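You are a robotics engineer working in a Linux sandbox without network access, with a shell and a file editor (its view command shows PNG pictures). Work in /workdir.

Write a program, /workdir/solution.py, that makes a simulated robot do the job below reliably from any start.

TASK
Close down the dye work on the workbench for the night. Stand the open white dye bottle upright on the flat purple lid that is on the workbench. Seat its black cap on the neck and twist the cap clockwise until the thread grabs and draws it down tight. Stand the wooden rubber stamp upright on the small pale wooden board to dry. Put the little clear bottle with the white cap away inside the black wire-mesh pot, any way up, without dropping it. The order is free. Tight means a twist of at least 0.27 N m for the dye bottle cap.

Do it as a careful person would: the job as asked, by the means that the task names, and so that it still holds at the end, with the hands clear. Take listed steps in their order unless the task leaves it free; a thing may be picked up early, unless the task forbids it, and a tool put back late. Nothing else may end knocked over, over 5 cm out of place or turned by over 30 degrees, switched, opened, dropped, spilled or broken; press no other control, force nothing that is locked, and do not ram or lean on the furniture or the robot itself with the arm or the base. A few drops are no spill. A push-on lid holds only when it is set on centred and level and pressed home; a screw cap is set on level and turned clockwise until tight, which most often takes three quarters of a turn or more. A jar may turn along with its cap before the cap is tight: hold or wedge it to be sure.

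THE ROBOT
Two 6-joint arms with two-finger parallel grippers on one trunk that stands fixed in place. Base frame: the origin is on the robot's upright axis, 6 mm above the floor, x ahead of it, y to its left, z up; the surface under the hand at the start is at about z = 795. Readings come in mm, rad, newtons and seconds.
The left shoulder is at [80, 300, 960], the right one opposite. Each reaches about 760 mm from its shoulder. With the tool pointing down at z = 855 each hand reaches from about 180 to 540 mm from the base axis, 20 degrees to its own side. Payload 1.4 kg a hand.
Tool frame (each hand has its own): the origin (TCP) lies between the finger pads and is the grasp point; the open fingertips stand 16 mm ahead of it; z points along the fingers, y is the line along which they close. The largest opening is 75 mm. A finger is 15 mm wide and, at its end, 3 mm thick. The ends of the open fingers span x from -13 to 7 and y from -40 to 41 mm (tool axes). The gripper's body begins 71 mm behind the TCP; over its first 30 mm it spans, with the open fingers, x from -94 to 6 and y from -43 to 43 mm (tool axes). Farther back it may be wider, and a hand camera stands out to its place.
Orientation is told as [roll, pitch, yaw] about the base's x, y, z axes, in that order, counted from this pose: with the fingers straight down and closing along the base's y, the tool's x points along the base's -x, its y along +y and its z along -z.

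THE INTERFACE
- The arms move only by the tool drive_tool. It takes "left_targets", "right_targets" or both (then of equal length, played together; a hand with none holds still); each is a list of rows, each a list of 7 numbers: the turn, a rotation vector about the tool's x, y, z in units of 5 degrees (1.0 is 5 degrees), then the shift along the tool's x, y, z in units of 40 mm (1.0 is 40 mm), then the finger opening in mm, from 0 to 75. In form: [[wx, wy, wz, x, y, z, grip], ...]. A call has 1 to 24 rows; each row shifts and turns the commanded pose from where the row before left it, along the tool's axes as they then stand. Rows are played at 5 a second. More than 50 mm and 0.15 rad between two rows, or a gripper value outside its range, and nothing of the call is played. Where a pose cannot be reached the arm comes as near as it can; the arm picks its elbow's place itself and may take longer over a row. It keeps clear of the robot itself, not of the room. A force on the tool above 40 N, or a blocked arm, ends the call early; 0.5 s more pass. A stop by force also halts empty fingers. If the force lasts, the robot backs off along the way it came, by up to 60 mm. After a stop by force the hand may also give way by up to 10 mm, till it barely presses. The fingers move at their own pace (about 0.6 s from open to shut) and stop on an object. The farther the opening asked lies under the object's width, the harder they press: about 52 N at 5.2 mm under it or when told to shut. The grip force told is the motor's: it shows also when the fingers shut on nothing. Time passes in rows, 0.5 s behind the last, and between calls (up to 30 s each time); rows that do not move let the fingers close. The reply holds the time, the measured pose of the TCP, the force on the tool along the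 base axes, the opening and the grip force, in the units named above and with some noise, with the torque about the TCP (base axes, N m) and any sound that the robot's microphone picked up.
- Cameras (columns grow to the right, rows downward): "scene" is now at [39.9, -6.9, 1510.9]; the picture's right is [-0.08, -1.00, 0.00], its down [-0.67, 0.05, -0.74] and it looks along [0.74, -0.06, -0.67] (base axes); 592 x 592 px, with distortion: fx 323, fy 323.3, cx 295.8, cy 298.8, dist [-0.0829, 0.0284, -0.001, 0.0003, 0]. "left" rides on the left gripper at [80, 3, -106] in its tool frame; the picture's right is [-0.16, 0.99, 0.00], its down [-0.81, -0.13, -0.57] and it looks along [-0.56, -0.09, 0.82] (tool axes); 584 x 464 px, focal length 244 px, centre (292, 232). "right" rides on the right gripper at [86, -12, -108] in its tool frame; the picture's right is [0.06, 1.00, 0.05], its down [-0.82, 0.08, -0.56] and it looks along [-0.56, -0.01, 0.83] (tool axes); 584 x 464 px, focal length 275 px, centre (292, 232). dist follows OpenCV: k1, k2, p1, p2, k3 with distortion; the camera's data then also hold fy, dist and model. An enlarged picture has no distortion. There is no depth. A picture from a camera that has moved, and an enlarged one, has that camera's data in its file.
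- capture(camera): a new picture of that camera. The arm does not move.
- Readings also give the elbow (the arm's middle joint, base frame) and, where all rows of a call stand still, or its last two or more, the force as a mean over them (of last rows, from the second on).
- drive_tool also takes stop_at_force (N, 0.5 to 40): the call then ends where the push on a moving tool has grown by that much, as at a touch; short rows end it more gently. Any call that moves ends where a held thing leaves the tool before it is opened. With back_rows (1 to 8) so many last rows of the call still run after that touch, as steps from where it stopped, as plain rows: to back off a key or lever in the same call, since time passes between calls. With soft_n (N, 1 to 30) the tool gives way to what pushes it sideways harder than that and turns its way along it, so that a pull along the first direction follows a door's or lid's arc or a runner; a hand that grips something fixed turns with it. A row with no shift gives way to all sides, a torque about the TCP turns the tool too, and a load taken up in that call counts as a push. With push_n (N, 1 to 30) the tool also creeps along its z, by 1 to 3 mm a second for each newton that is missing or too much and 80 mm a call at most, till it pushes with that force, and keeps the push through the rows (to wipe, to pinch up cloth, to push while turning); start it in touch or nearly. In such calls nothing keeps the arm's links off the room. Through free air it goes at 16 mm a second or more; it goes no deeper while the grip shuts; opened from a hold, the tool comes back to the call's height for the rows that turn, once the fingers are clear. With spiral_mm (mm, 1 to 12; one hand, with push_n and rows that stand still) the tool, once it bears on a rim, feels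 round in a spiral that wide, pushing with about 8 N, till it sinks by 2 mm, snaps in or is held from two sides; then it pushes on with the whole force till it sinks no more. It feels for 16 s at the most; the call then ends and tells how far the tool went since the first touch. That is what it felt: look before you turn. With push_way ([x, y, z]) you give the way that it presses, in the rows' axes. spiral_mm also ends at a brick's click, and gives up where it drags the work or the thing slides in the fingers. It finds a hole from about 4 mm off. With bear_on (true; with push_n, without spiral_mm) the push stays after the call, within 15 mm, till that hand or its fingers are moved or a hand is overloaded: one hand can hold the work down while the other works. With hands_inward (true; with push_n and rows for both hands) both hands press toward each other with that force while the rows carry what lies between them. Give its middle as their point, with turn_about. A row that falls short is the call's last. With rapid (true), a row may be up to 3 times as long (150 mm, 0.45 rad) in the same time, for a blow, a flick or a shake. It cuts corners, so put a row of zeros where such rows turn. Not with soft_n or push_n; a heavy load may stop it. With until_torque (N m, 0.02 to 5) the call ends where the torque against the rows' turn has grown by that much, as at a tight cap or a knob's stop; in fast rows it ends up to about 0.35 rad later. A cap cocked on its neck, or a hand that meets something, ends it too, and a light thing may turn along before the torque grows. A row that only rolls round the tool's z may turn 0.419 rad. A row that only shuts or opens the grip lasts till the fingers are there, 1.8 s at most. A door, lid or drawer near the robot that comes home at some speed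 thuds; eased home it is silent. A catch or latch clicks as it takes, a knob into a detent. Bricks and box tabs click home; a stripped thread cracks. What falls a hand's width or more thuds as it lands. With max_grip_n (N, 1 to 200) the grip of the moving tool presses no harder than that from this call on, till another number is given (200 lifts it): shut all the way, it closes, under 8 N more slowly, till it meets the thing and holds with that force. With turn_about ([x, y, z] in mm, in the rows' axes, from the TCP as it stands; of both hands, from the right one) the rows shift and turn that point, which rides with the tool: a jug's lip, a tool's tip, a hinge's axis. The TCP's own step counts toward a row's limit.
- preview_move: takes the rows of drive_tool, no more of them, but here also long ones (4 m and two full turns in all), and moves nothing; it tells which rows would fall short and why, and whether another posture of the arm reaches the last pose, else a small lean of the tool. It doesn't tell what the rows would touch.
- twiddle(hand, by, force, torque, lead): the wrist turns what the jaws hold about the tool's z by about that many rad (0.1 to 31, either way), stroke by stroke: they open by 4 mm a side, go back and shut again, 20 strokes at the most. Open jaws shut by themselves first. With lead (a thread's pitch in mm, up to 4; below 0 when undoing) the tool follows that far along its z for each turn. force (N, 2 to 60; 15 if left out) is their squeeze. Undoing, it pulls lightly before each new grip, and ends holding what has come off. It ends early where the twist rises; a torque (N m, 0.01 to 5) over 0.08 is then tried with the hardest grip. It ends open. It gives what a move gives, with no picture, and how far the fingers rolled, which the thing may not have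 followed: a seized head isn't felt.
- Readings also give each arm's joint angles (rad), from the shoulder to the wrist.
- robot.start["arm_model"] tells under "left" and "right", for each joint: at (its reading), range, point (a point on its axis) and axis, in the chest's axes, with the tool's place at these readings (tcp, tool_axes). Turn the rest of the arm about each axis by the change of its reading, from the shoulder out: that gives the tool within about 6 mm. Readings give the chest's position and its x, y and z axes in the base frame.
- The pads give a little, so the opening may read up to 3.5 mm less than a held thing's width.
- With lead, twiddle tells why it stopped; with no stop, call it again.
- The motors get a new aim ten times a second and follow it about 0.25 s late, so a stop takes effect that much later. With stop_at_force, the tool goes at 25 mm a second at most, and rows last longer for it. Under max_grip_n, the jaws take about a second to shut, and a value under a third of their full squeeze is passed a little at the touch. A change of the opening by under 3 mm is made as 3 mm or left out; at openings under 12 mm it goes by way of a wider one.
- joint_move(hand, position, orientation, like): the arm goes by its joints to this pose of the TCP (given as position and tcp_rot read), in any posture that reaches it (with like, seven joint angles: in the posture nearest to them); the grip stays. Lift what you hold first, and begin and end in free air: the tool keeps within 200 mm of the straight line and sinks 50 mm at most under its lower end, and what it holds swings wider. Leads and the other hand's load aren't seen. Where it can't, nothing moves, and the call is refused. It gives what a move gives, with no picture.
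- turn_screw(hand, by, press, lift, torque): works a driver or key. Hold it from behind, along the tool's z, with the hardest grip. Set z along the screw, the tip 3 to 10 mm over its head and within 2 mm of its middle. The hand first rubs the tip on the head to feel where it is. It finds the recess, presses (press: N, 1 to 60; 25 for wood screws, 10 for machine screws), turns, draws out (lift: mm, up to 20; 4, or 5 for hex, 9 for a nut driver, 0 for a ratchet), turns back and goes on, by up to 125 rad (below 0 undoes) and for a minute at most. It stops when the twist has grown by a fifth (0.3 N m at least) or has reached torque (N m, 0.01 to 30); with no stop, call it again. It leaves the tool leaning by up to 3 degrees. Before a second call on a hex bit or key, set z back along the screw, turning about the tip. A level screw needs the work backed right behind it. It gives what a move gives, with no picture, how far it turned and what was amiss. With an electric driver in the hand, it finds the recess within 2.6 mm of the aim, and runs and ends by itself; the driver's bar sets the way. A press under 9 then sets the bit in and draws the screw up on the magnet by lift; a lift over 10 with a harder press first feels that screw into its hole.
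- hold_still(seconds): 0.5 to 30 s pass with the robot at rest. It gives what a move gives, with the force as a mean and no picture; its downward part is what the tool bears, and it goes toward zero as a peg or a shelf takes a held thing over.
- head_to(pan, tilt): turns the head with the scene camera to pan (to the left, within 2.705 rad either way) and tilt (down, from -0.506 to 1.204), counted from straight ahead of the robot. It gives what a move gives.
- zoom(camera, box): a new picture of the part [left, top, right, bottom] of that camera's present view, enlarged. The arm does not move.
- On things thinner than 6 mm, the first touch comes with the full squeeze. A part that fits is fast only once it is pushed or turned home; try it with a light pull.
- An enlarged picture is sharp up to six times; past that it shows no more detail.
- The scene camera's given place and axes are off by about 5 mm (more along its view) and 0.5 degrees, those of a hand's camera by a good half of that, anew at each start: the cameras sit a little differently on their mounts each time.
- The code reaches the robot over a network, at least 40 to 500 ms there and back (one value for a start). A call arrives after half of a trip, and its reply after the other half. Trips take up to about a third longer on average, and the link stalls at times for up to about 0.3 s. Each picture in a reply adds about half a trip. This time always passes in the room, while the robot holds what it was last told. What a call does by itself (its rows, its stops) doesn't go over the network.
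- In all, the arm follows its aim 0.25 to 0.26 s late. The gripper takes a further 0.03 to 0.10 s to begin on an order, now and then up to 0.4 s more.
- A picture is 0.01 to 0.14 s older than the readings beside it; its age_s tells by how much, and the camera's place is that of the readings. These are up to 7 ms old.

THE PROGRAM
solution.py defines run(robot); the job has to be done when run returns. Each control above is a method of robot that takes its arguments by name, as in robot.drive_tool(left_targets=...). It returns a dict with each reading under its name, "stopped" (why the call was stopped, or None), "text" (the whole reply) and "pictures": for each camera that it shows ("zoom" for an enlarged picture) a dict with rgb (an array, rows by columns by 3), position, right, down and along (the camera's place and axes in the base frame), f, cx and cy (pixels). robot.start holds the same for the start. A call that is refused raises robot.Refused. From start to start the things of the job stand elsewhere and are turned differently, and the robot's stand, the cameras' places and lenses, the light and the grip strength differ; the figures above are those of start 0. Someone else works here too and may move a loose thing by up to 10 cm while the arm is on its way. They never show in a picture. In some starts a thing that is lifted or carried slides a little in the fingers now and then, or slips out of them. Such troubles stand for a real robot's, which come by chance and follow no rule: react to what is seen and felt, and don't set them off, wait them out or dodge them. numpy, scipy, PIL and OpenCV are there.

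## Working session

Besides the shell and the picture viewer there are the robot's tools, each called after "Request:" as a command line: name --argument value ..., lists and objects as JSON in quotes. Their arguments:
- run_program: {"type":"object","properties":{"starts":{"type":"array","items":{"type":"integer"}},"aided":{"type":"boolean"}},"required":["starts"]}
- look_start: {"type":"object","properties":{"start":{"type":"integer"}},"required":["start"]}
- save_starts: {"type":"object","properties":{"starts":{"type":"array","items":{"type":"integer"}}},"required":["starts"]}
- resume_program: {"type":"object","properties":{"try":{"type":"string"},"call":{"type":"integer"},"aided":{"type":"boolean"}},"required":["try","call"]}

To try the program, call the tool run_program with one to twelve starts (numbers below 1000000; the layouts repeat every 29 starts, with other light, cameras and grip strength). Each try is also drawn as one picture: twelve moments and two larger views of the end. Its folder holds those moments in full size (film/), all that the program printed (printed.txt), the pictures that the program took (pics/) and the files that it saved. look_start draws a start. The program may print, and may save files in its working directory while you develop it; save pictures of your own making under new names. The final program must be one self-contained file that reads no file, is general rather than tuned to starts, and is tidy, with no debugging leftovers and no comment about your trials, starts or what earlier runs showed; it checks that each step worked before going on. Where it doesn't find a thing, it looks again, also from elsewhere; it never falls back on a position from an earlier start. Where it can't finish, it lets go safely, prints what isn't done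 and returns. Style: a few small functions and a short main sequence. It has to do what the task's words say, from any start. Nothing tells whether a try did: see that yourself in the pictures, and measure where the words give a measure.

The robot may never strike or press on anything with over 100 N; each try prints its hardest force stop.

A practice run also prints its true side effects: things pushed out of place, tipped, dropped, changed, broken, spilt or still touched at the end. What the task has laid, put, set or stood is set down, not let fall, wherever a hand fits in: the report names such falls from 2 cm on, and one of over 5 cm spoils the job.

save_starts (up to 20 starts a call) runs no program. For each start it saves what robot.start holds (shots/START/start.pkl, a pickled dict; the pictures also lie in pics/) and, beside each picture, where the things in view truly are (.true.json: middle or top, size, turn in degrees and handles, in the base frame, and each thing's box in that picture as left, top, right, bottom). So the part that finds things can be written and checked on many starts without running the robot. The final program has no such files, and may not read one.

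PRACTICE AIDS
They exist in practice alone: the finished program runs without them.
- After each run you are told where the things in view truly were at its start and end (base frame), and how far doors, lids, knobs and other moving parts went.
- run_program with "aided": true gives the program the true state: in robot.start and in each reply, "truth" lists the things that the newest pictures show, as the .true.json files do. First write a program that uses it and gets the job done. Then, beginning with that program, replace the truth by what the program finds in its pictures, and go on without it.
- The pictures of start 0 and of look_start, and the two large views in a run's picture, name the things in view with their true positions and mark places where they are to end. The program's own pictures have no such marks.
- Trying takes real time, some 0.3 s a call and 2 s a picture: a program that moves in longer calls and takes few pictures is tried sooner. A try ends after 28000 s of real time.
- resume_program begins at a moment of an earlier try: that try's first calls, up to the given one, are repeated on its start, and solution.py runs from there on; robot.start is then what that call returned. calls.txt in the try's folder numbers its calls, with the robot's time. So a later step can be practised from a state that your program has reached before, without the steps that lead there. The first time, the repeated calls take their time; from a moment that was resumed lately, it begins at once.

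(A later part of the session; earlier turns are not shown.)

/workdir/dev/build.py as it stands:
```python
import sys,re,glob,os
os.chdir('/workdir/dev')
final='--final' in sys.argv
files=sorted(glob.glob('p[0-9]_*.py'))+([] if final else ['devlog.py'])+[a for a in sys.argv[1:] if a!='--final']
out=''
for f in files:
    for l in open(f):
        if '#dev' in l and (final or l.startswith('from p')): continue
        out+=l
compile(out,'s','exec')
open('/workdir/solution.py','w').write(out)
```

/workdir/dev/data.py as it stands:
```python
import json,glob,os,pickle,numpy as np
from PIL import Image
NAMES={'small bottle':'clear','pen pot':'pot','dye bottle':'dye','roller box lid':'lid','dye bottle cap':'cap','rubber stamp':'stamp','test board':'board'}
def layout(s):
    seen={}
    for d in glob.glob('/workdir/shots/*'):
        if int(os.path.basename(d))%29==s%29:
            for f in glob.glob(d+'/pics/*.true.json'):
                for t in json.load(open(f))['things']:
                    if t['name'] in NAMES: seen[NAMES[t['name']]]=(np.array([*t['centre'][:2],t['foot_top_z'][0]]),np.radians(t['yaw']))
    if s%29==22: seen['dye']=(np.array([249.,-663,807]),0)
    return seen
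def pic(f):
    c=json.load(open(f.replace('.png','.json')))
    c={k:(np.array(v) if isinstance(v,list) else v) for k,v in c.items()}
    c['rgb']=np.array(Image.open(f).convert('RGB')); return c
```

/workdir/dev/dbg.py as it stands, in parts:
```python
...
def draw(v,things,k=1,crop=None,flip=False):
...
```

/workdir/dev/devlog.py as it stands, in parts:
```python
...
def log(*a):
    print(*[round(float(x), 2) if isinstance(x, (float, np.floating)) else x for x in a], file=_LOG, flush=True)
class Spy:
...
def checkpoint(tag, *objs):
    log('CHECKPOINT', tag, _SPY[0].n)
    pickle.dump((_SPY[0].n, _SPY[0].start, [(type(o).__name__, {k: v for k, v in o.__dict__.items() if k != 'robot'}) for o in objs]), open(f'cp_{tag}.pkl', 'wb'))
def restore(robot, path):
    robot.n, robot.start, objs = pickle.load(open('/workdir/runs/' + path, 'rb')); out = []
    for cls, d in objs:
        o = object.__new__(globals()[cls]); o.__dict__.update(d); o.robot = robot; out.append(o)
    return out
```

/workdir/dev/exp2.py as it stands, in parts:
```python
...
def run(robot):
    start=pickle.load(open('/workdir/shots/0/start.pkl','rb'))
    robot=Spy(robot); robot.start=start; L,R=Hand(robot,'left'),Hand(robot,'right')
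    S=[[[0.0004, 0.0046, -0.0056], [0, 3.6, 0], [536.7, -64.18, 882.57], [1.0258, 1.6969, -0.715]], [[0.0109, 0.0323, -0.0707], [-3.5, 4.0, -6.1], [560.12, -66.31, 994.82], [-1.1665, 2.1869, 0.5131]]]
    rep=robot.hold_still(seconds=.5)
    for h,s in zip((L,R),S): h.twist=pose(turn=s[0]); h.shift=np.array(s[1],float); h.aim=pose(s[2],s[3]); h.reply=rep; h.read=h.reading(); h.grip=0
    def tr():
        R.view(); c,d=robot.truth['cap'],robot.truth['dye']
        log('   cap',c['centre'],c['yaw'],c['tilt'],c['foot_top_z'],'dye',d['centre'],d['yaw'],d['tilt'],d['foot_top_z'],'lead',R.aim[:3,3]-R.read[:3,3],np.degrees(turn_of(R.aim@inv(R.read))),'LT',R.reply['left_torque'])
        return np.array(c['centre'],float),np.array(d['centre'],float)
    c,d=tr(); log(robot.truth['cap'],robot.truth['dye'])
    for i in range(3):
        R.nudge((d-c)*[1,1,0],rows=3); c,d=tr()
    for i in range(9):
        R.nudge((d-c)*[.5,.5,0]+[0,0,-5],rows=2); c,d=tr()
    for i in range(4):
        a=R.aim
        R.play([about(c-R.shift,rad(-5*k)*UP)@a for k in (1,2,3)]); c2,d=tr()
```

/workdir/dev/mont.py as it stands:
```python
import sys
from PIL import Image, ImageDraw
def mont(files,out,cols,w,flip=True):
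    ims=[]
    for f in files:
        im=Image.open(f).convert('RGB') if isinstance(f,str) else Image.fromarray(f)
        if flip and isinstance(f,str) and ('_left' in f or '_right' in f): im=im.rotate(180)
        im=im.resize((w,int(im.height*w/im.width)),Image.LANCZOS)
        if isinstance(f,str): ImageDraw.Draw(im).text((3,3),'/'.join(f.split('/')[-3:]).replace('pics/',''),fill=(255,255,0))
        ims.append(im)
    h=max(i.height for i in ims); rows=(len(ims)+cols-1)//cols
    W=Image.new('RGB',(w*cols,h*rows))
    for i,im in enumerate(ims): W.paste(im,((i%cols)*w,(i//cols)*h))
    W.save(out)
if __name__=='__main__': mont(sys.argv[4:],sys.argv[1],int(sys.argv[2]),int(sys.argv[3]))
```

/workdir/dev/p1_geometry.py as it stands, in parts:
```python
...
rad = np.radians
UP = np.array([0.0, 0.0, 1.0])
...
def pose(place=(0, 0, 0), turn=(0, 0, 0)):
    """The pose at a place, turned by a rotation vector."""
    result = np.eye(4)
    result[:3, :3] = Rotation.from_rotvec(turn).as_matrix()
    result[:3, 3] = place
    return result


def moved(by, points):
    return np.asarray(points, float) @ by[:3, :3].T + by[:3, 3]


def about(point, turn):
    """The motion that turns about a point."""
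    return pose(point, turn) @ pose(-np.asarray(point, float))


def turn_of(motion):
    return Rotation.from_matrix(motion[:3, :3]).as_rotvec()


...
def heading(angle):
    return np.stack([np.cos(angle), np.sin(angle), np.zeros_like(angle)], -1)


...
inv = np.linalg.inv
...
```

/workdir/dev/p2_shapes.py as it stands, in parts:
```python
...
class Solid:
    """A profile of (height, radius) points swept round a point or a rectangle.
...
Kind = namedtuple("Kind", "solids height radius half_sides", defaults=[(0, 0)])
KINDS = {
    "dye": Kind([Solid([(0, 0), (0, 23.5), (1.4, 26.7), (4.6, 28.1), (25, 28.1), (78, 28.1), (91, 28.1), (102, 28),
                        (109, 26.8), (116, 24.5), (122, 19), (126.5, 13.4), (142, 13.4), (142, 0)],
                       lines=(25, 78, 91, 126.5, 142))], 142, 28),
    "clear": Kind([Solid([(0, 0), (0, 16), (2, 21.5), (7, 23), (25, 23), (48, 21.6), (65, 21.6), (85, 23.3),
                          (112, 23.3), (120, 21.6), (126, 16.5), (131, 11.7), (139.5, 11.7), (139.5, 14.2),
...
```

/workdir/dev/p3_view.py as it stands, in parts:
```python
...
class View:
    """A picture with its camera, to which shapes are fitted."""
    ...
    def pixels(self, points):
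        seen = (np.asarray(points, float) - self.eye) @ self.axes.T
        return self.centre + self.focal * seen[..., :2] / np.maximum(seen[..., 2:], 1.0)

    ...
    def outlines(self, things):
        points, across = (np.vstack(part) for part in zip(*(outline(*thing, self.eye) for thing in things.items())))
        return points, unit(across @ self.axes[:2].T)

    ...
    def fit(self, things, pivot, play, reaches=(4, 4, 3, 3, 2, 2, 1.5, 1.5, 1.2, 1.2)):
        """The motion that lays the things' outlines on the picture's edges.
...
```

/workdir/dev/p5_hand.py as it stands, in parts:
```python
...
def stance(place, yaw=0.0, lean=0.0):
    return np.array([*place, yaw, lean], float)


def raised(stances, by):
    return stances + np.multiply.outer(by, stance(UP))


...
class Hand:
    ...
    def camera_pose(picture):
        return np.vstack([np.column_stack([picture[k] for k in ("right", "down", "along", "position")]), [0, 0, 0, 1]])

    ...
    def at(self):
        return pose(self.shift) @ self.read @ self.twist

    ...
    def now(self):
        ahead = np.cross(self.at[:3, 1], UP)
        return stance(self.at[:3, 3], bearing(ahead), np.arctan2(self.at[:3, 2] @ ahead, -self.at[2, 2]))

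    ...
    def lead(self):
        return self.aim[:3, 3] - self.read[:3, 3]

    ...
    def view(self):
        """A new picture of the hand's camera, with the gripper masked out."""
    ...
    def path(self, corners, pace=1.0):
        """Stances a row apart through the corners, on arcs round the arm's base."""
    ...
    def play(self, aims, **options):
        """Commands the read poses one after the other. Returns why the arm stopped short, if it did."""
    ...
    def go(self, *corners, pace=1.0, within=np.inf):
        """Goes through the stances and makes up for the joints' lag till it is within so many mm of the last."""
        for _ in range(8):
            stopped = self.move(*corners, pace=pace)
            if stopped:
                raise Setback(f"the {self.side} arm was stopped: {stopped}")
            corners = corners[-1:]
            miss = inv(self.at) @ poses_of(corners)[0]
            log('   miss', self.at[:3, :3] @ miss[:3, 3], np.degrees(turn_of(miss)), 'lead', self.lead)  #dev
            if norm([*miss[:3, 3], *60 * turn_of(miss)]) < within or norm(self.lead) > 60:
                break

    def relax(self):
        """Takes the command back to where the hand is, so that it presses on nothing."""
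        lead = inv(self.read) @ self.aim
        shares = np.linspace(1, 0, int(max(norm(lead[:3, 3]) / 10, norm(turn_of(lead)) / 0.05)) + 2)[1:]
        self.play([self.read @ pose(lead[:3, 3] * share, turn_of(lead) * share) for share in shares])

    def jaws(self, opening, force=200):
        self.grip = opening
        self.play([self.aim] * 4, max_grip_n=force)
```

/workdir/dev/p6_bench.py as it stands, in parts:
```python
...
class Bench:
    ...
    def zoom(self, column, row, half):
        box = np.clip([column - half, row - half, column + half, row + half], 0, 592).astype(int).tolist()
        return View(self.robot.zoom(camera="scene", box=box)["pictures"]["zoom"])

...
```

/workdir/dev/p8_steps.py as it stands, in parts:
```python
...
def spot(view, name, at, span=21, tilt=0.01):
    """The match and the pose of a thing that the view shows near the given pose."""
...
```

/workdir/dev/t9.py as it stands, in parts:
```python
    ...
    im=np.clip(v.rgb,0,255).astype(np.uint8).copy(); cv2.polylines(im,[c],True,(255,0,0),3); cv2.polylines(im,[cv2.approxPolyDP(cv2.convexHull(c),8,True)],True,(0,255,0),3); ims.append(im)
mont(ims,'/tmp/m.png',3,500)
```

```bash
cd /workdir && grep -v " t[0-9.]* [lr] n" runs/012_start0/log.txt | sed 's/  */ /g; s/\[ /[/g' | cut -c1-190
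```

```text
 miss [-1.5 -0. -3. ] [-0. 0. 0.2] lead [-1.5 -0. -3. ]
 miss [-1. 1.1 -0.9] [-0.1 -0.3 -0.2] lead [-1. 1.1 -0.9]
 #4 zoom scene clear[729, 253, 869] y-104.0 t0 pot[593, -400, 843] y-153.0 t0 dye[655, -167, 865] y178.0 t0 lid[549, -62, 804] y80.0 t0 stamp[566, 117, 833] y-135.0 t0 board[693, 32, 799] y-
 #5 zoom scene
 #6 zoom scene
survey dye 0.74 clear 0.46 cap 0.89 pot 0.73 stamp 0.52 lid 0.79 board 0.71
 789.34 [399.9 -684.2 789.3] [99.6 -9.3 0. ] dye[653.4 -164.2] clear[720.4 253.4] cap[579.7 -189. ] pot[593.1 -397.3] stamp[562. 118.2] lid[546.8 -60.3] board[688.4 33.7]
travel left 2.1 [330. 128. 1029.]
 miss [6. -0.1 2.3] [-0.2 0. -0.5] lead [3.2 0.2 0.5]
 #8 capture left
cal left 0.58 [-0.1 0.3 -0.6] [-6.5 -0.6 -4.4]
travel left 2.1 [233. 93. 965.]
 miss [-2.5 0.9 -4.7] [0.4 -0.3 0.6] lead [0.2 0.8 -2.7]
travel right 2.4 [354. -173. 1029.]
 miss [1.7 -2.3 3.5] [0.3 0.5 0.6] lead [0.7 -1.1 2.7]
 #11 capture right
cal right 0.69 [0.4 1.9 -4.4] [-2.1 1.6 -5.8]
PLAN dye None 0.02 right [653.4 -164.2 874.3] [12.9 56. ] [493.6 -271.1 874.3] [3.8 56. ]
travel right 2.49 [581. -181. 925.]
 miss [5.3 -0.6 -2.4] [0.1 -0.5 -0.1] lead [4.7 -2.1 -0.3]
 #13 capture right
sight dye 0.61 [1.5 -5.3 6.6] shift [-3.6 6.9 -12.4]
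 miss [-0.6 1.5 -0.2] [-0.5 -0. -0.5] lead [3.8 -0.8 -0.9]
 #15 capture right
sight dye 0.67 [0.9 0.1 0.7] shift [-4.5 6.9 -13.1]
 miss [-3.3 0.8 -4.2] [-0.1 0.9 -0.4] lead [0.7 -0.3 -5.2]
 miss [-1.8 0.6 -2.2] [0. 0.3 -0.1] lead [-1.2 0.3 -7.4]
 miss [-0.8 -0.3 -0.3] [0.1 0.2 -0.1] lead [-2. -0.1 -7.7]
 miss [3. 0.9 21.4] [0.1 -1.7 0. ] lead [2.2 0.2 14.9]
 miss [8.5 2.2 18. ] [0.1 -3.2 0.1] lead [10.3 2.3 33. ]
 miss [4.7 0.7 4.5] [-0.1 -1.5 0.1] lead [13.1 2.5 38. ]
 miss [-0.2 0. -1. ] [-0.1 0.1 0.1] lead [12. 2.2 37.4]
travel right 2.84 [654. -164. 929.] [494. -271. 929.] [494. -271. 904.]
 miss [-3.7 -0.2 -24.6] [0. 2.4 -0.1] lead [8.5 0.1 12.7]
 miss [-0.4 0.1 0.3] [-0. -0. -0.1] lead [8.6 0.3 12.7]
 #26 capture right dye[496, -277, 897] y169.0 t2
 miss [1.4 0.2 0. ] [-0. -0. -0.1] lead [9.7 0.4 12.5]
 miss [-0. -0.1 0.6] [-0. 0.1 -0.1] lead [9.7 0.4 13.1]
 miss [-0.1 -0.5 -1.7] [0. 0.1 -0. ] lead [9.6 -0.1 11.4]
 miss [1. -0.3 0.9] [-0.1 0. -0.1] lead [10.5 -0.4 12.3]
 miss [-2.4 -0.2 -2.7] [0.1 0.7 -0. ] lead [8.1 -0.5 9.6]
 miss [-2.4 -0.2 -3.9] [0. 0.8 -0.1] lead [5.8 -0.7 5.6]
 miss [-2.3 -0.6 -3.7] [0. 0.6 0.1] lead [3.5 -1.2 1.8]
 miss [-2.2 -0.3 -3.9] [0. 0.8 0.1] lead [1.3 -1.5 -2.2]
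 miss [-2.3 0.1 -3.6] [0. 0.9 0. ] lead [-1.1 -1.4 -5.8]
 miss [-2.2 0.6 -4. ] [-0.1 0.9 -0. ] lead [-3.4 -0.7 -9.8]
 miss [-2.7 -0.1 -3.4] [0. 1.2 0. ] lead [-6.3 -0.8 -13.1]
lowered -2.6
 #38 capture right dye[500, -277, 866] y169.0 t1
 miss [-2.8 1.5 -1.5] [-0.1 0.5 -0.2] lead [-2.7 1.1 -1.9]
 #42 capture right dye[502, -277, 865] y168.0 t0
stands dye 0.64 [498.6 -274.1 787.1] [499.1 -270.7 788.5]
CHECKPOINT a 42
cap 3.51 [-48. 34.]
travel right 5.34 [424. -277. 923.] [423. -186. 923.] [543. -149. 879.]
 miss [2. -2.5 -5. ] [0.6 -0.1 -0.3] lead [0.7 1.2 -5.6]
 #44 capture right
sight cap 0.86 [1.3 -0.8 -12.8] shift [-5.8 7.7 -0.2]
 miss [-1.7 -1.7 -2.2] [0.1 0. -0.1] lead [-1.2 -0.5 -8.1]
 miss [2.2 0.6 6.2] [-0.6 -0.3 0.3] lead [1. 0.1 -1.9]
 miss [0.6 -0. 3.5] [-0.2 -0.2 0.4] lead [1.6 0.1 1.6]
 miss [0.7 0.3 4.4] [-0.2 -0.2 0.4] lead [2.3 0.4 6. ]
 miss [0.9 0.3 3.8] [-0.2 -0.2 0.4] lead [3.2 0.6 9.8]
 miss [1.1 -0.4 1.8] [-0.1 -0.2 0.2] lead [4.2 0.2 11.6]
 #51 capture right
sight cap 0.81 [-1.1 0.9 6.8] shift [-4.7 6.8 -7. ]
 miss [-2.7 -0.1 -14.4] [0.9 0.8 -1. ] lead [1.1 0.3 -3. ]
 miss [-3.2 -1.4 -5.1] [0.6 0.4 -0.5] lead [-2.2 -1.2 -8.1]
 miss [-1.3 -0.6 -2.4] [0.1 0.2 -0.1] lead [-3.6 -1.8 -10.5]
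 miss [-1.3 -0.2 -2.1] [0.1 0.2 -0.2] lead [-4.9 -2.1 -12.6]
 miss [-1.5 0.1 -1.8] [0.5 0.4 -0.2] lead [-6.5 -2. -14.3]
 miss [-1.4 0.1 -1.7] [0.3 0.3 -0.2] lead [-8.1 -2. -15.9]
 miss [-1.2 0.1 -1.6] [0.3 0.2 -0.1] lead [-9.4 -1.9 -17.4]
 miss [-1.1 0.1 -1.5] [0.2 0.2 -0.1] lead [-10.6 -1.9 -18.9]
 miss [4.9 0.6 19. ] [-1.2 -0.9 0.5] lead [-7.4 -3.7 0.6]
 miss [11.8 3.4 9.4] [-2.1 -1.8 1.9] lead [4.4 -0.4 9.9]
 miss [-3.8 -0. -16.7] [1.4 0.6 -0.8] lead [-0. -0.6 -6.6]
 miss [-1.2 0.6 -1.6] [0.1 0.3 -0.2] lead [-1.4 -0.1 -8.2]
 #65 capture right cap[581, -195, 824] y19.0 t1
travel right 25.77 [509. -202. 979.] [498. -278. 979.] [498. -278. 979.]
 miss [-1.2 1.8 6.7] [-0.8 -0.7 0.6] lead [-0.2 0.4 -1.7]
travel left 3.31 [444. -203. 897.]
 miss [-1.5 -2.5 -3.3] [-0. 1. -0.1] lead [-1.5 -1.3 -5.8]
 #70 capture left cap[505, -281, 967] y147.0 t3
sight dye 0.71 [-2.7 -8.8 8.1] shift [-3.8 8.2 -12.5]
travel left 2.16 [465. -230. 827.]
 miss [-1. 1.8 2.5] [-0.1 -0.9 -0.2] lead [-0.9 -1.5 -2.8]
 miss [-0.8 2.2 -2.1] [-0.1 0.3 -0.3] lead [-1.7 0.7 -4.9]
 miss [-0.5 0.6 -1.6] [-0.1 0.4 0.1] lead [-2.2 1.2 -6.5]
 miss [2.8 -1.4 -1.3] [-0.2 0.2 0.1] lead [0.6 -0.1 -7.7]
 miss [0.3 0.7 1.5] [-0.1 -0.1 0.1] lead [0.9 0.5 -6.2]
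 miss [0.4 -0.1 2.8] [0.5 -0.2 -0.3] lead [0.2 0.3 1.1]
 miss [-1. 0.1 1.8] [0.1 -0.2 -0. ] lead [-0.8 0.4 3. ]
 miss [-1. 0.2 1.4] [0.1 0.3 -0.1] lead [-1.7 0.6 4.4]
 #82 capture right dye[501, -277, 866] y169.0 t0 cap[505, -280, 957] y147.0 t3
CHECKPOINT b 82
 #83 capture scene
```

```bash
cd /workdir/dev && cat > kept.py <<'EOF'
import sys
from dbg import *
def load(run):
    out=[]
    with open(f'/workdir/runs/{run}/kept.pkl','rb') as f:
        while True:
            try: k=pickle.load(f)
            except EOFError: return out
            v=View(dict(k['cam'],rgb=cv2.imdecode(k['png'],1))); v.open=np.unpackbits(k['open'],axis=1)[:,:v.open.shape[1]].astype(np.float32); k['view']=v; out.append(k)
def show(k,crop=1.6):
    v=k['view']; u=View(dict(k['cam'],rgb=np.where(v.open[...,None]>0,v.rgb,v.rgb*[.8,.8,.8]+[40,0,0]).astype(np.uint8)))
    size=np.ptp(v.pixels(v.outlines({k['name']:k['at']})[0]),axis=0).max()
    im=np.ascontiguousarray(draw(u,{k['name']:k['at']},k=max(1,380/size/crop),crop=crop,flip=v.axes[1][2]>0)); im=cv2.resize(im,(380,380),interpolation=cv2.INTER_AREA)
    cv2.putText(im,f"{k['n']} {k['name']}",(4,16),0,.55,(255,255,0),1,cv2.LINE_AA); return im
if __name__=='__main__':
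    K=load(sys.argv[1]); sel=sys.argv[2:]
    ims=[show(k) for k in K if not sel or str(k['n']) in sel or k['name'] in sel]
    mont(ims,'/tmp/m.png',min(len(ims),4),380 if len(ims)<=8 else 300)
EOF
python3 kept.py 012_start0; cd ..; python3 dev/mont.py /tmp/m2.png 2 600 $(ls runs/012_start0/pics/*.png | tail -2)
```

```text
(no output)
```

View /tmp/m.png

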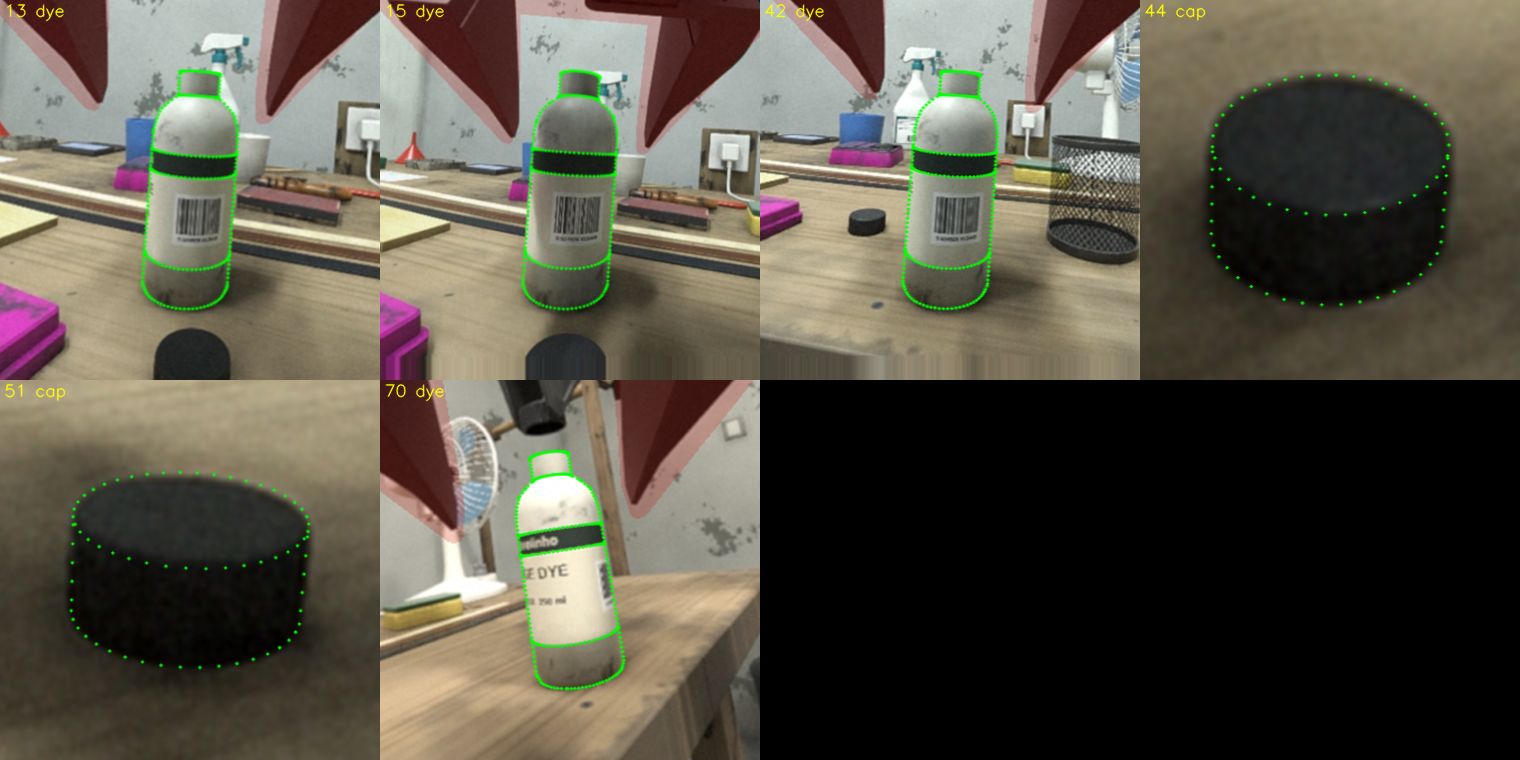

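View /tmp/m2.png

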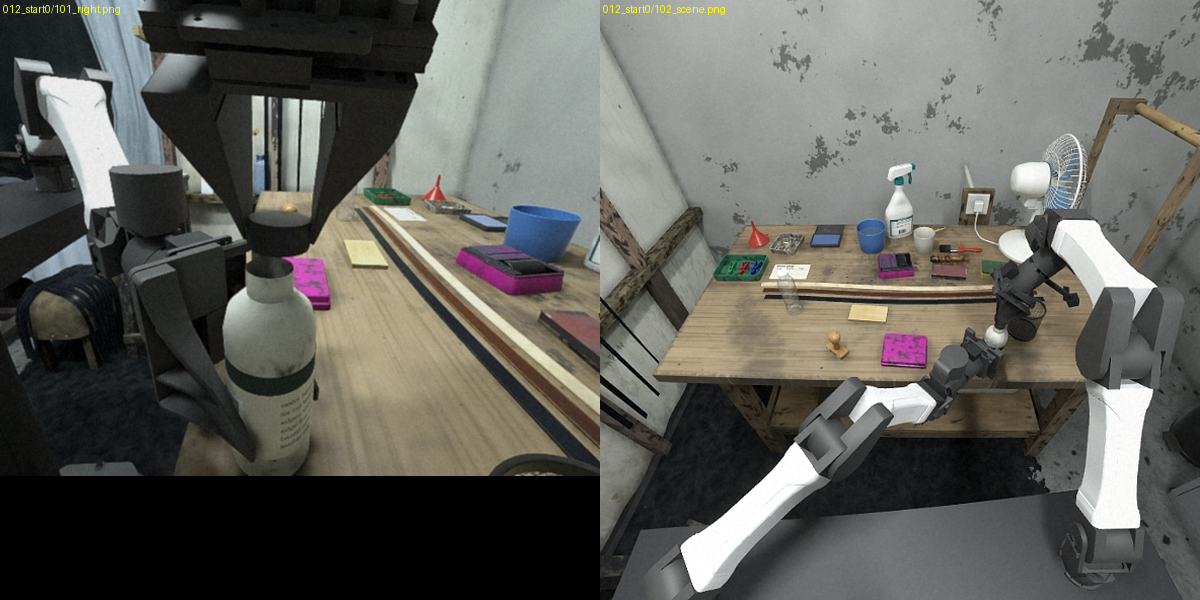

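```bash
cd /workdir/dev && cat > exp4.py <<'EOF'

def run(robot):
    robot=Spy(robot); bench,L,R=restore(robot,'012_start0/cp_b.pkl')
    def tr(z=False):
        v=R.view(); c,d=robot.truth['cap'],robot.truth['dye']
        if z:
            u,w=v.pixels(R.at[:3,3]-22*UP).astype(int).tolist(); robot.zoom(camera='right',box=[u-73,w-73,u+73,w+73])
        log('T  cap',c['centre'],c['yaw'],c['tilt'],'dye',d['centre'],d['yaw'],d['tilt'],'lead',R.lead,np.degrees(turn_of(R.aim@inv(R.read))),'RT',R.reply['right_torque'],'LT',R.reply['left_torque'],'yaw',np.degrees(R.now[3]),'z',R.now[2])
        return np.array(c['centre'],float),np.array(d['centre'],float)
    c,d=tr(1)
    for i in range(2):
        R.go(R.now+stance((d-c)*[1,1,0]),within=1); c,d=tr(1)
    g=R.now
    for i in range(12):
        h=R.now[2]; R.go(raised(g,h-4-g[2]))
        if i>1: tr()
        if R.lead[2]<-14: break
    tr(1)
    for k in range(5):
        s=R.now; centre=s[:3]+4*heading(s[3]); a=R.aim
        for j in range(3):
            a=R.aim; st=R.play([about(centre-R.shift,rad(-5*k)*UP)@a for k in range(1,7)],until_torque=.5); tr()
            if st: log('STOP',st); break
        if st: break
        R.relax(); R.jaws(60); R.go(stance(centre-4*heading(g[3]),*g[3:]),within=2); tr(); R.jaws(0,30); R.nudge([0,0,-10],rows=2); tr()
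    tr(1)
    checkpoint('c',bench,L,R)
EOF
python3 build.py exp4.py
```

```text
(no output)
```

Request:
resume_program --try "012_start0" --call 82 --aided true

```text
start 0: the program crashed; ended at 170 s after 49 calls; force stops 0; side effects: dye bottle is still touched; dye bottle/cap is still touched; picture: runs/013_start0/film.png
truly, at the start (base frame, mm): small bottle middle [729.0, 253.0, 869.0], turned -104.0 degrees; pen pot middle [593.0, -400.0, 843.0], turned -153.0 degrees; dye bottle middle [655.0, -167.0, 865.0], turned 178.0 degrees; roller box lid middle [549.0, -62.0, 804.0], turned 80.0 degrees; rubber stamp middle [566.0, 117.0, 833.0], turned -135.0 degrees; test board middle [693.0, 32.0, 799.0], turned -10.0 degrees; dye bottle cap middle [581.0, -191.0, 802.0], turned 19.0 degrees; bottle cap middle [729.0, 253.0, 940.0], turned -104.0 degrees; 19 mm leather strap middle [745.0, -77.0, 796.0], its own corners [[716.0, -205.0, 796.0], [718.0, -516.0, 796.0], [809.0, 359.0, 796.0], [742.0, 41.0, 796.0]], 100% lying open
truly, at the end (base frame, mm): small bottle middle [729.0, 253.0, 869.0], turned -104.0 degrees; pen pot middle [593.0, -400.0, 843.0], turned -153.0 degrees; dye bottle middle [501.0, -277.0, 866.0], turned 169.0 degrees; roller box lid middle [549.0, -62.0, 804.0], turned 80.0 degrees; rubber stamp middle [566.0, 117.0, 833.0], turned -135.0 degrees; test board middle [693.0, 32.0, 799.0], turned -10.0 degrees; dye bottle cap middle [500.0, -277.0, 934.0], turned 57.0 degrees; 19 mm leather strap middle [745.0, -77.0, 796.0], its own corners [[716.0, -205.0, 796.0], [718.0, -516.0, 796.0], [809.0, 359.0, 796.0], [742.0, 41.0, 796.0]], 100% lying open; 19 mm leather strap middle [777.0, -65.0,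 796.0], its own corners [[745.0, -219.0, 796.0], [749.0, -504.0, 796.0], [840.0, 371.0, 796.0], [821.0, 372.0, 796.0]], 100% lying open; sanding block middle [853.0, -239.0, 803.0], turned 78.0 degrees; sponge middle [841.0, -394.0, 811.0]; 19 mm leather strap middle [808.0, -54.0, 796.0], its own corners [[773.0, -233.0, 796.0], [780.0, -493.0, 796.0], [870.0, 383.0, 796.0], [851.0, 384.0, 796.0]], 100% lying open; leather offcut middle [726.0, -598.0, 796.0], its own corners [[753.0, -622.0, 796.0], [762.0, -605.0, 796.0], [699.0, -574.0, 796.0], [690.0, -591.0, 796.0]], 100% lying open; wooden edge slicker middle [920.0, -256.0, 807.0], turned 86.0 degrees; dye roller middle [902.0, -87.0, 816.0], turned to -0.0 degrees (shut 0.0, open 360.0)
truly, parts that move: dye roller turns from 0 (shut) to 360 (open) degrees: -0 at the start, -0 to -0 on the way, -0 at the end; roller box flap turns from 0 (shut) to 115 (open) degrees: -0 at the start, -0 to -0 on the way, -0 at the end
Traceback (most recent call last):
  File "solution.py", line 786, in run
    R.relax(); R.jaws(60); R.go(stance(centre-4*heading(g[3]),*g[3:]),within=2); tr(); R.jaws(0,30); R.nudge([0,0,-10],rows=2); tr()
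                                                                                                     ^^^^^^^
AttributeError: 'Hand' object has no attribute 'nudge'
```

```bash
cd /workdir && grep -E "^T |STOP|CHECK|\['" runs/013_start0/log.txt | sed 's/  */ /g; s/\[ /[/g; s/\.0\([],]\)/\1/g; s/,//g' | cut -c1-330
```

```text
T cap [505 -280 957] 147.0 3 dye [501 -277 866] 169.0 0 lead [-1.5 0.3 4.1] [0.5 -0.6 -0.1] RT [-0.08 -0.01 -0.06] LT [-0.05 -0.05 -0.02] yaw 79.3 z 963.21
T cap [501 -278 954] 147.0 3 dye [501 -277 866] 169.0 0 lead [0.5 0.2 0.5] [-0. -0.3 -0. ] RT [0.02 0.02 0.02] LT [0.01 0.06 -0.05] yaw 79.4 z 959.0
T cap [501 -278 953] 147.0 3 dye [501 -277 866] 169.0 0 lead [0.1 2.1 6.8] [-0.3 -0.7 -0.3] RT [-0.01 0 0.02] LT [-0.09 -0.05 0.07] yaw 79.52 z 958.34
T cap [500 -277 942] 147.0 3 dye [501 -277 866] 169.0 0 lead [-0.7 0.9 4.9] [0.1 -0.7 0.1] RT [0 0.04 -0.05] LT [0.07 0.05 0.02] yaw 79.29 z 948.26
T cap [501 -277 942] 147.0 3 dye [501 -277 866] 169.0 0 lead [-1.1 0.7 1.3] [0.3 -0.5 -0. ] RT [-0.02 0.02 -0.04] LT [-0.08 -0.06 0.01] yaw 79.62 z 947.83
T cap [500 -276 939] 147.0 3 dye [501 -277 866] 169.0 0 lead [-0.6 0.7 0.8] [0.4 -0.4 -0. ] RT [-0.05 0.03 -0.01] LT [-0.06 -0.01 -0.02] yaw 79.5 z 944.38
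T cap [502 -277 935] 147.0 1 dye [501 -277 866] 169.0 0 lead [-1.6 0.6 0.5] [0.4 0. -0.3] RT [-0.08 -0.27 -0.1] LT [0.21 0.41 -0.05] yaw 79.8 z 940.65
T cap [502 -277 935] 147.0 1 dye [501 -277 866] 169.0 0 lead [-2.5 1. -3.3] [0.4 1. -0.6] RT [-0.11 -0.06 0.06] LT [-0.02 0.1 -0.01] yaw 79.78 z 940.48
T cap [502 -277 935] 147.0 1 dye [501 -277 866] 169.0 0 lead [-3.5 1.6 -6.9] [0.5 1.7 -0.8] RT [-0.06 -0.07 -0.01] LT [0.06 0.17 -0.03] yaw 79.74 z 940.15
T cap [502 -277 935] 147.0 1 dye [501 -277 866] 169.0 0 lead [-4.3 1.2 -11. ] [0.5 2.3 -1. ] RT [-0.1 -0.15 0.05] LT [0.01 0.21 -0.09] yaw 79.7 z 940.22
T cap [502 -277 935] 147.0 1 dye [501 -277 866] 169.0 0 lead [-5.3 0.9 -14.6] [0.5 2.9 -1.1] RT [-0.16 -0.18 0.03] LT [-0.09 0.11 -0.07] yaw 79.62 z 939.93
T cap [502 -277 935] 147.0 1 dye [501 -277 866] 169.0 0 lead [-5.3 0.9 -14.6] [0.5 2.9 -1.1] RT [-0.16 -0.18 0.03] LT [-0.09 0.11 -0.07] yaw 79.62 z 939.93
T cap [501 -277 935] 116.0 1 dye [501 -277 866] 169.0 0 lead [-5.4 2.1 -14.9] [0.5 2.6 -0.8] RT [-0.33 0.03 0.09] LT [0.17 0.24 -0.09] yaw 49.36 z 940.22
T cap [501 -277 935] 86.0 0 dye [501 -277 866] 169.0 0 lead [-5. 3.9 -14.5] [1. 1.9 -0.3] RT [-0.22 0.27 0.11] LT [-0.02 0.06 -0.02] yaw 18.91 z 939.81
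T cap [501 -277 934] 56.0 1 dye [501 -277 866] 169.0 0 lead [-3.4 5.4 -14.1] [1.1 1.7 -0.5] RT [-0.1 0.27 0.1] LT [-0.1 -0.07 -0.07] yaw -10.89 z 939.37
T cap [501 -277 934] 56.0 0 dye [501 -277 866] 169.0 0 lead [2. 0.5 -1.2] [0.5 -0.2 -0. ] RT [-0.07 0 -0.05] LT [-0.13 -0.05 -0.05] yaw 79.72 z 940.35
```

```bash
cd /workdir/dev && python3 - <<'EOF'
s=open('exp4.py').read()
s=s.replace("R.nudge([0,0,-10],rows=2); tr()","R.play([pose([0,0,-10])@R.aim]*2)").replace("if i>1: tr()","pass").replace("range(5)","range(8)").replace("c,d=tr(1)","c,d=tr()")
s+='''    for j in range(10):
        a=R.aim; st=R.play([about(centre-R.shift,rad(-1*k)*UP)@a for k in (1,2,3,3,3)]); tr()
'''
open('exp4.py','w').write(s)
EOF
python3 build.py exp4.py
```

```text
(no output)
```

Request:
resume_program --try "012_start0" --call 82 --aided true

```text
start 0: the program ran to its end; ended at 181 s after 56 calls; force stops 0; side effects: dye bottle/cap tipped; dye bottle is still touched; picture: runs/014_start0/film.png
truly, at the start (base frame, mm): small bottle middle [729.0, 253.0, 869.0], turned -104.0 degrees; pen pot middle [593.0, -400.0, 843.0], turned -153.0 degrees; dye bottle middle [655.0, -167.0, 865.0], turned 178.0 degrees; roller box lid middle [549.0, -62.0, 804.0], turned 80.0 degrees; rubber stamp middle [566.0, 117.0, 833.0], turned -135.0 degrees; test board middle [693.0, 32.0, 799.0], turned -10.0 degrees; dye bottle cap middle [581.0, -191.0, 802.0], turned 19.0 degrees; bottle cap middle [729.0, 253.0, 940.0], turned -104.0 degrees; 19 mm leather strap middle [745.0, -77.0, 796.0], its own corners [[716.0, -205.0, 796.0], [718.0, -516.0, 796.0], [809.0, 359.0, 796.0], [742.0, 41.0, 796.0]], 100% lying open
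truly, at the end (base frame, mm): 
truly, parts that move: dye roller turns from 0 (shut) to 360 (open) degrees: -0 at the start, -0 to -0 on the way, -0 at the end
```

```bash
cd /workdir && grep -E "^T |STOP|CHECK|\['" runs/014_start0/log.txt | sed 's/  */ /g; s/\[ /[/g; s/\.0\([],]\)/\1/g; s/,//g' | cut -c1-330 | tail -n +4 | grep -v "mean"
```

```text
T cap [502 -275 944] 147.0 2 dye [501 -277 866] 169.0 0 lead [-4.6 -0.5 -15.4] [-0.1 2.3 -0.2] RT [-0.18 0.07 -0.09] LT [-0.19 -0.04 0] yaw 79.23 z 948.55
T cap [511 -274 944] 117.0 1 dye [501 -277 866] 169.0 0 lead [-13.5 -0.4 -16.4] [-0.7 3.9 -0.6] RT [-0.07 0.12 0.05] LT [-0.07 0 -0.03] yaw 49.69 z 949.46
T cap [514 -278 944] 86.0 2 dye [501 -277 866] 169.0 0 lead [-16.8 4.2 -16.7] [0.7 4.5 0. ] RT [-0.1 0.11 0.11] LT [-0.17 -0.02 -0.07] yaw 19.06 z 949.84
T cap [513 -276 945] 56.0 3 dye [501 -277 866] 169.0 0 lead [-15.5 4.6 -16.4] [0.7 4.3 0.4] RT [-0.11 0.02 0.04] LT [-0.13 0.01 -0.03] yaw -11.23 z 949.53
 #109 t152.4 r n4 [512.6 -275.6 957. ] [6.3 -40.1 -18.5] F [-2.3 -0.3 0. ] T [-0.02 -0.04 0.01] g 60.1 0.0 {'max_grip_n': 200} ['heard: thud']
T cap [513 -276 945] 56.0 3 dye [501 -277 866] 169.0 0 lead [1.7 -0.7 -0.8] [0.8 0. 0.2] RT [-0.1 0.02 -0.03] LT [-0.09 -0.08 -0.01] yaw 79.03 z 949.18
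 #115 t163.5 r n6 [504.2 -269.4 953.7] [4.1 -39.6 62.6] F [-0.9 0.2 0.4] T [0.08 0 0.04] g 0.0 0.1 {'until_torque': 0.5} ['stopped in row 3 (right hand): the held thing left the tool; the commanded pose is now the measured one']
T cap [513 -276 945] 56.0 3 dye [501 -277 866] 169.0 0 lead [0.2 -0.5 -0.1] [0. 0. 0.] RT [0.08 0 0.04] LT [0.08 0.06 0.07] yaw 68.44 z 946.78
STOP stopped in row 3 (right hand): the held thing left the tool; the commanded pose is now the measured one
T cap [513 -276 945] 56.0 3 dye [501 -277 866] 169.0 0 lead [0.2 -0.5 -0.1] [0. 0. 0.] RT [0.08 0 0.04] LT [0.08 0.06 0.07] yaw 68.44 z 946.78
CHECKPOINT c 118
T cap [513 -276 945] 56.0 3 dye [501 -277 866] 169.0 0 lead [-1.2 -0.6 2. ] [-0.2 -0.1 -0.2] RT [0.06 0.02 0.06] LT [0.03 0.06 0.02] yaw 65.62 z 944.71
T cap [513 -276 945] 56.0 3 dye [501 -277 866] 169.0 0 lead [-0.7 -1.3 2. ] [-0.4 -0. -0.5] RT [0.05 0.05 0.08] LT [-0.03 -0.02 0.02] yaw 62.94 z 944.77
T cap [513 -276 945] 56.0 3 dye [501 -277 866] 169.0 0 lead [-0.8 -1.5 1.7] [-0.6 -0. -0.6] RT [0.07 -0.04 0.05] LT [-0.05 -0.03 -0.04] yaw 60.08 z 945.06
T cap [513 -276 945] 56.0 3 dye [501 -277 866] 169.0 0 lead [-1.1 -1.2 1.7] [-0.3 -0.1 -0.3] RT [0.05 0 0.06] LT [0 0.03 -0.01] yaw 56.77 z 945.03
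T cap [513 -276 945] 56.0 3 dye [501 -277 866] 169.0 0 lead [-1.3 -1.7 1.8] [-0.4 -0.1 -0.3] RT [0.05 0 0.07] LT [0 0.05 -0.01] yaw 53.76 z 944.9
T cap [513 -276 945] 56.0 3 dye [501 -277 866] 169.0 0 lead [-1.2 -1.2 1.4] [-0.6 0.1 -0.5] RT [0.1 0 0.07] LT [0 0.02 0.01] yaw 50.94 z 945.34
T cap [513 -276 945] 56.0 3 dye [501 -277 866] 169.0 0 lead [-1.7 -1.6 1.6] [-0.6 0.1 -0.6] RT [0.04 -0.02 0.04] LT [-0.01 0.04 -0.02] yaw 48.06 z 945.08
T cap [513 -276 945] 56.0 3 dye [501 -277 866] 169.0 0 lead [-2. -1.3 1.6] [-0.5 0. -0.5] RT [0.09 0.04 0.07] LT [0.06 0.04 0] yaw 44.98 z 945.08
T cap [513 -276 945] 56.0 3 dye [501 -277 866] 169.0 0 lead [-2.7 -1.1 1.5] [-0.2 0.2 -0.4] RT [0.05 0.03 0.05] LT [0 0.02 0.02] yaw 41.88 z 945.25
T cap [513 -276 945] 56.0 3 dye [501 -277 866] 169.0 0 lead [-2.9 -1. 1.8] [-0.3 0.3 -0.4] RT [0.04 0.02 0.07] LT [0.06 0.07 0] yaw 38.82 z 944.93
```

```bash
cd /workdir && ls runs/013_start0/pics/*zoom.png | tail -4 && python3 - <<'EOF'
import sys,glob; sys.path.insert(0,'dev')
from mont import mont
from PIL import Image
import numpy as np
fs=sorted(glob.glob('runs/013_start0/pics/*zoom.png'))[-4:]
ims=[np.array(Image.open(f).convert('RGB'))[::-1,::-1] for f in [fs[0],fs[2],fs[3]]]; print(ims[0].shape)
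mont(ims,'/tmp/m.png',3,480)
EOF
```

```text
runs/013_start0/pics/104_zoom.png
runs/013_start0/pics/116_zoom.png
runs/013_start0/pics/121_zoom.png
runs/013_start0/pics/143_zoom.png
(464, 584, 3)
```

View /tmp/m.png

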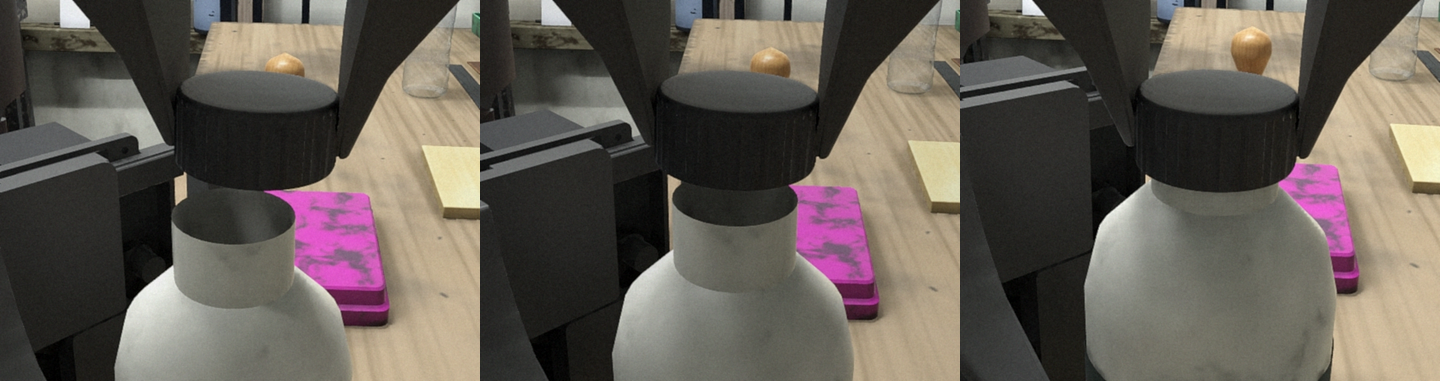

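```bash
cd /workdir/dev && cat > t10.py <<'EOF'
from dbg import *
import builtins; builtins.log=print
from p8_steps import *
import p2_shapes
_,start,objs=pickle.load(open('../runs/012_start0/cp_b.pkl','rb'))
R=object.__new__(Hand); R.__dict__.update(objs[2][1]); things=objs[0][1]['things']
fs=sorted(glob.glob('../runs/013_start0/pics/*zoom.png'))[-4:]
tru=[[4,-3,957],[0,-1,954],[0,-1,953],[1,0,935]]
for prof,ln in (([(0,0),(0,16.1),(14.3,16.1),(14.3,0)],(14.3,)),([(0,0),(0,16.2),(13.6,16.2),(14.4,15.8),(14.8,15),(14.8,0)],(14.4,))):
  KINDS['cap']=Kind([Solid(prof,lines=ln)],15,17)
  ims=[]
  for f,t in zip(fs,tru):
    c=pic(f); R.read=R.camera_pose(c)@inv(R.mount)
    v=View(dict(c,**dict(zip(("right","down","along","position"),(R.at@R.mount)[:3].T))))
    m1,cap=spot(v,'cap',R.at@R.load['cap'],9,.04); m2,dye=spot(v,'dye',things['dye'],21,.01)
    for i in range(2):
        cap=v.fit({'cap':cap},cap[:3,3],np.array([.04,.04,.01,5,5,5]))@cap; dye=v.fit({'dye':dye},moved(dye,135*UP),np.array([.02,.02,.01,5,5,5]))@dye
    print(round(m1,2),round(m2,2),cap[:3,3]-moved(dye,142*UP),np.array(t)-[0,0,937+7.5],'tilt',np.degrees(cap[:2,2]),np.degrees(dye[:2,2]),'in hand',(inv(R.at)@cap)[:3,3],moved(dye,142*UP))
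    ims.append(draw(v,{'cap':cap,'dye':dye},flip=True))
mont([ims[0],ims[3]],'/tmp/m.png',2,700)
EOF
python3 t10.py
```

```text
0.64 0.59 [ 3.04 -8.06 16.72] [ 4.  -3.  12.5] tilt [0.73 3.38] [-1.86  0.44] in hand [ 7.92 -3.25 13.24] [ 498.89 -269.54  931.08]
0.59 0.49 [-1.28 -6.04 12.39] [ 0.  -1.   9.5] tilt [0.26 3.53] [-1.96  0.4 ] in hand [ 8.19 -3.31 12.88] [ 498.86 -268.74  931.33]
0.56 0.49 [-1.13 -5.69 11.34] [ 0.  -1.   8.5] tilt [0.38 3.42] [-2.03  0.22] in hand [ 7.9  -3.28 13.15] [ 498.52 -267.88  931.68]
0.66 0.39 [ -1.17  -0.91 -14.23] [ 1.   0.  -9.5] tilt [-1.72  2.29] [-0.75 -1.81] in hand [ 7.96 -3.36 13.15] [ 499.65 -272.4   938.84]
0.72 0.59 [ 3.13 -7.16 16.32] [ 4.  -3.  12.5] tilt [0.37 3.19] [-1.86  0.44] in hand [ 7.41 -3.17 14.07] [ 498.89 -269.54  931.08]
0.67 0.49 [-1.23 -5.04 11.94] [ 0.  -1.   9.5] tilt [0.55 3.33] [-1.96  0.4 ] in hand [ 7.62 -3.18 13.81] [ 498.86 -268.74  931.33]
0.66 0.49 [-1.06 -4.74 10.89] [ 0.  -1.   8.5] tilt [0.3  3.21] [-2.03  0.22] in hand [ 7.36 -3.17 14.06] [ 498.52 -267.88  931.68]
0.73 0.39 [ -1.09   0.02 -14.66] [ 1.   0.  -9.5] tilt [-1.32  2.12] [-0.75 -1.81] in hand [ 7.43 -3.27 14.04] [ 499.65 -272.4   938.84]
```

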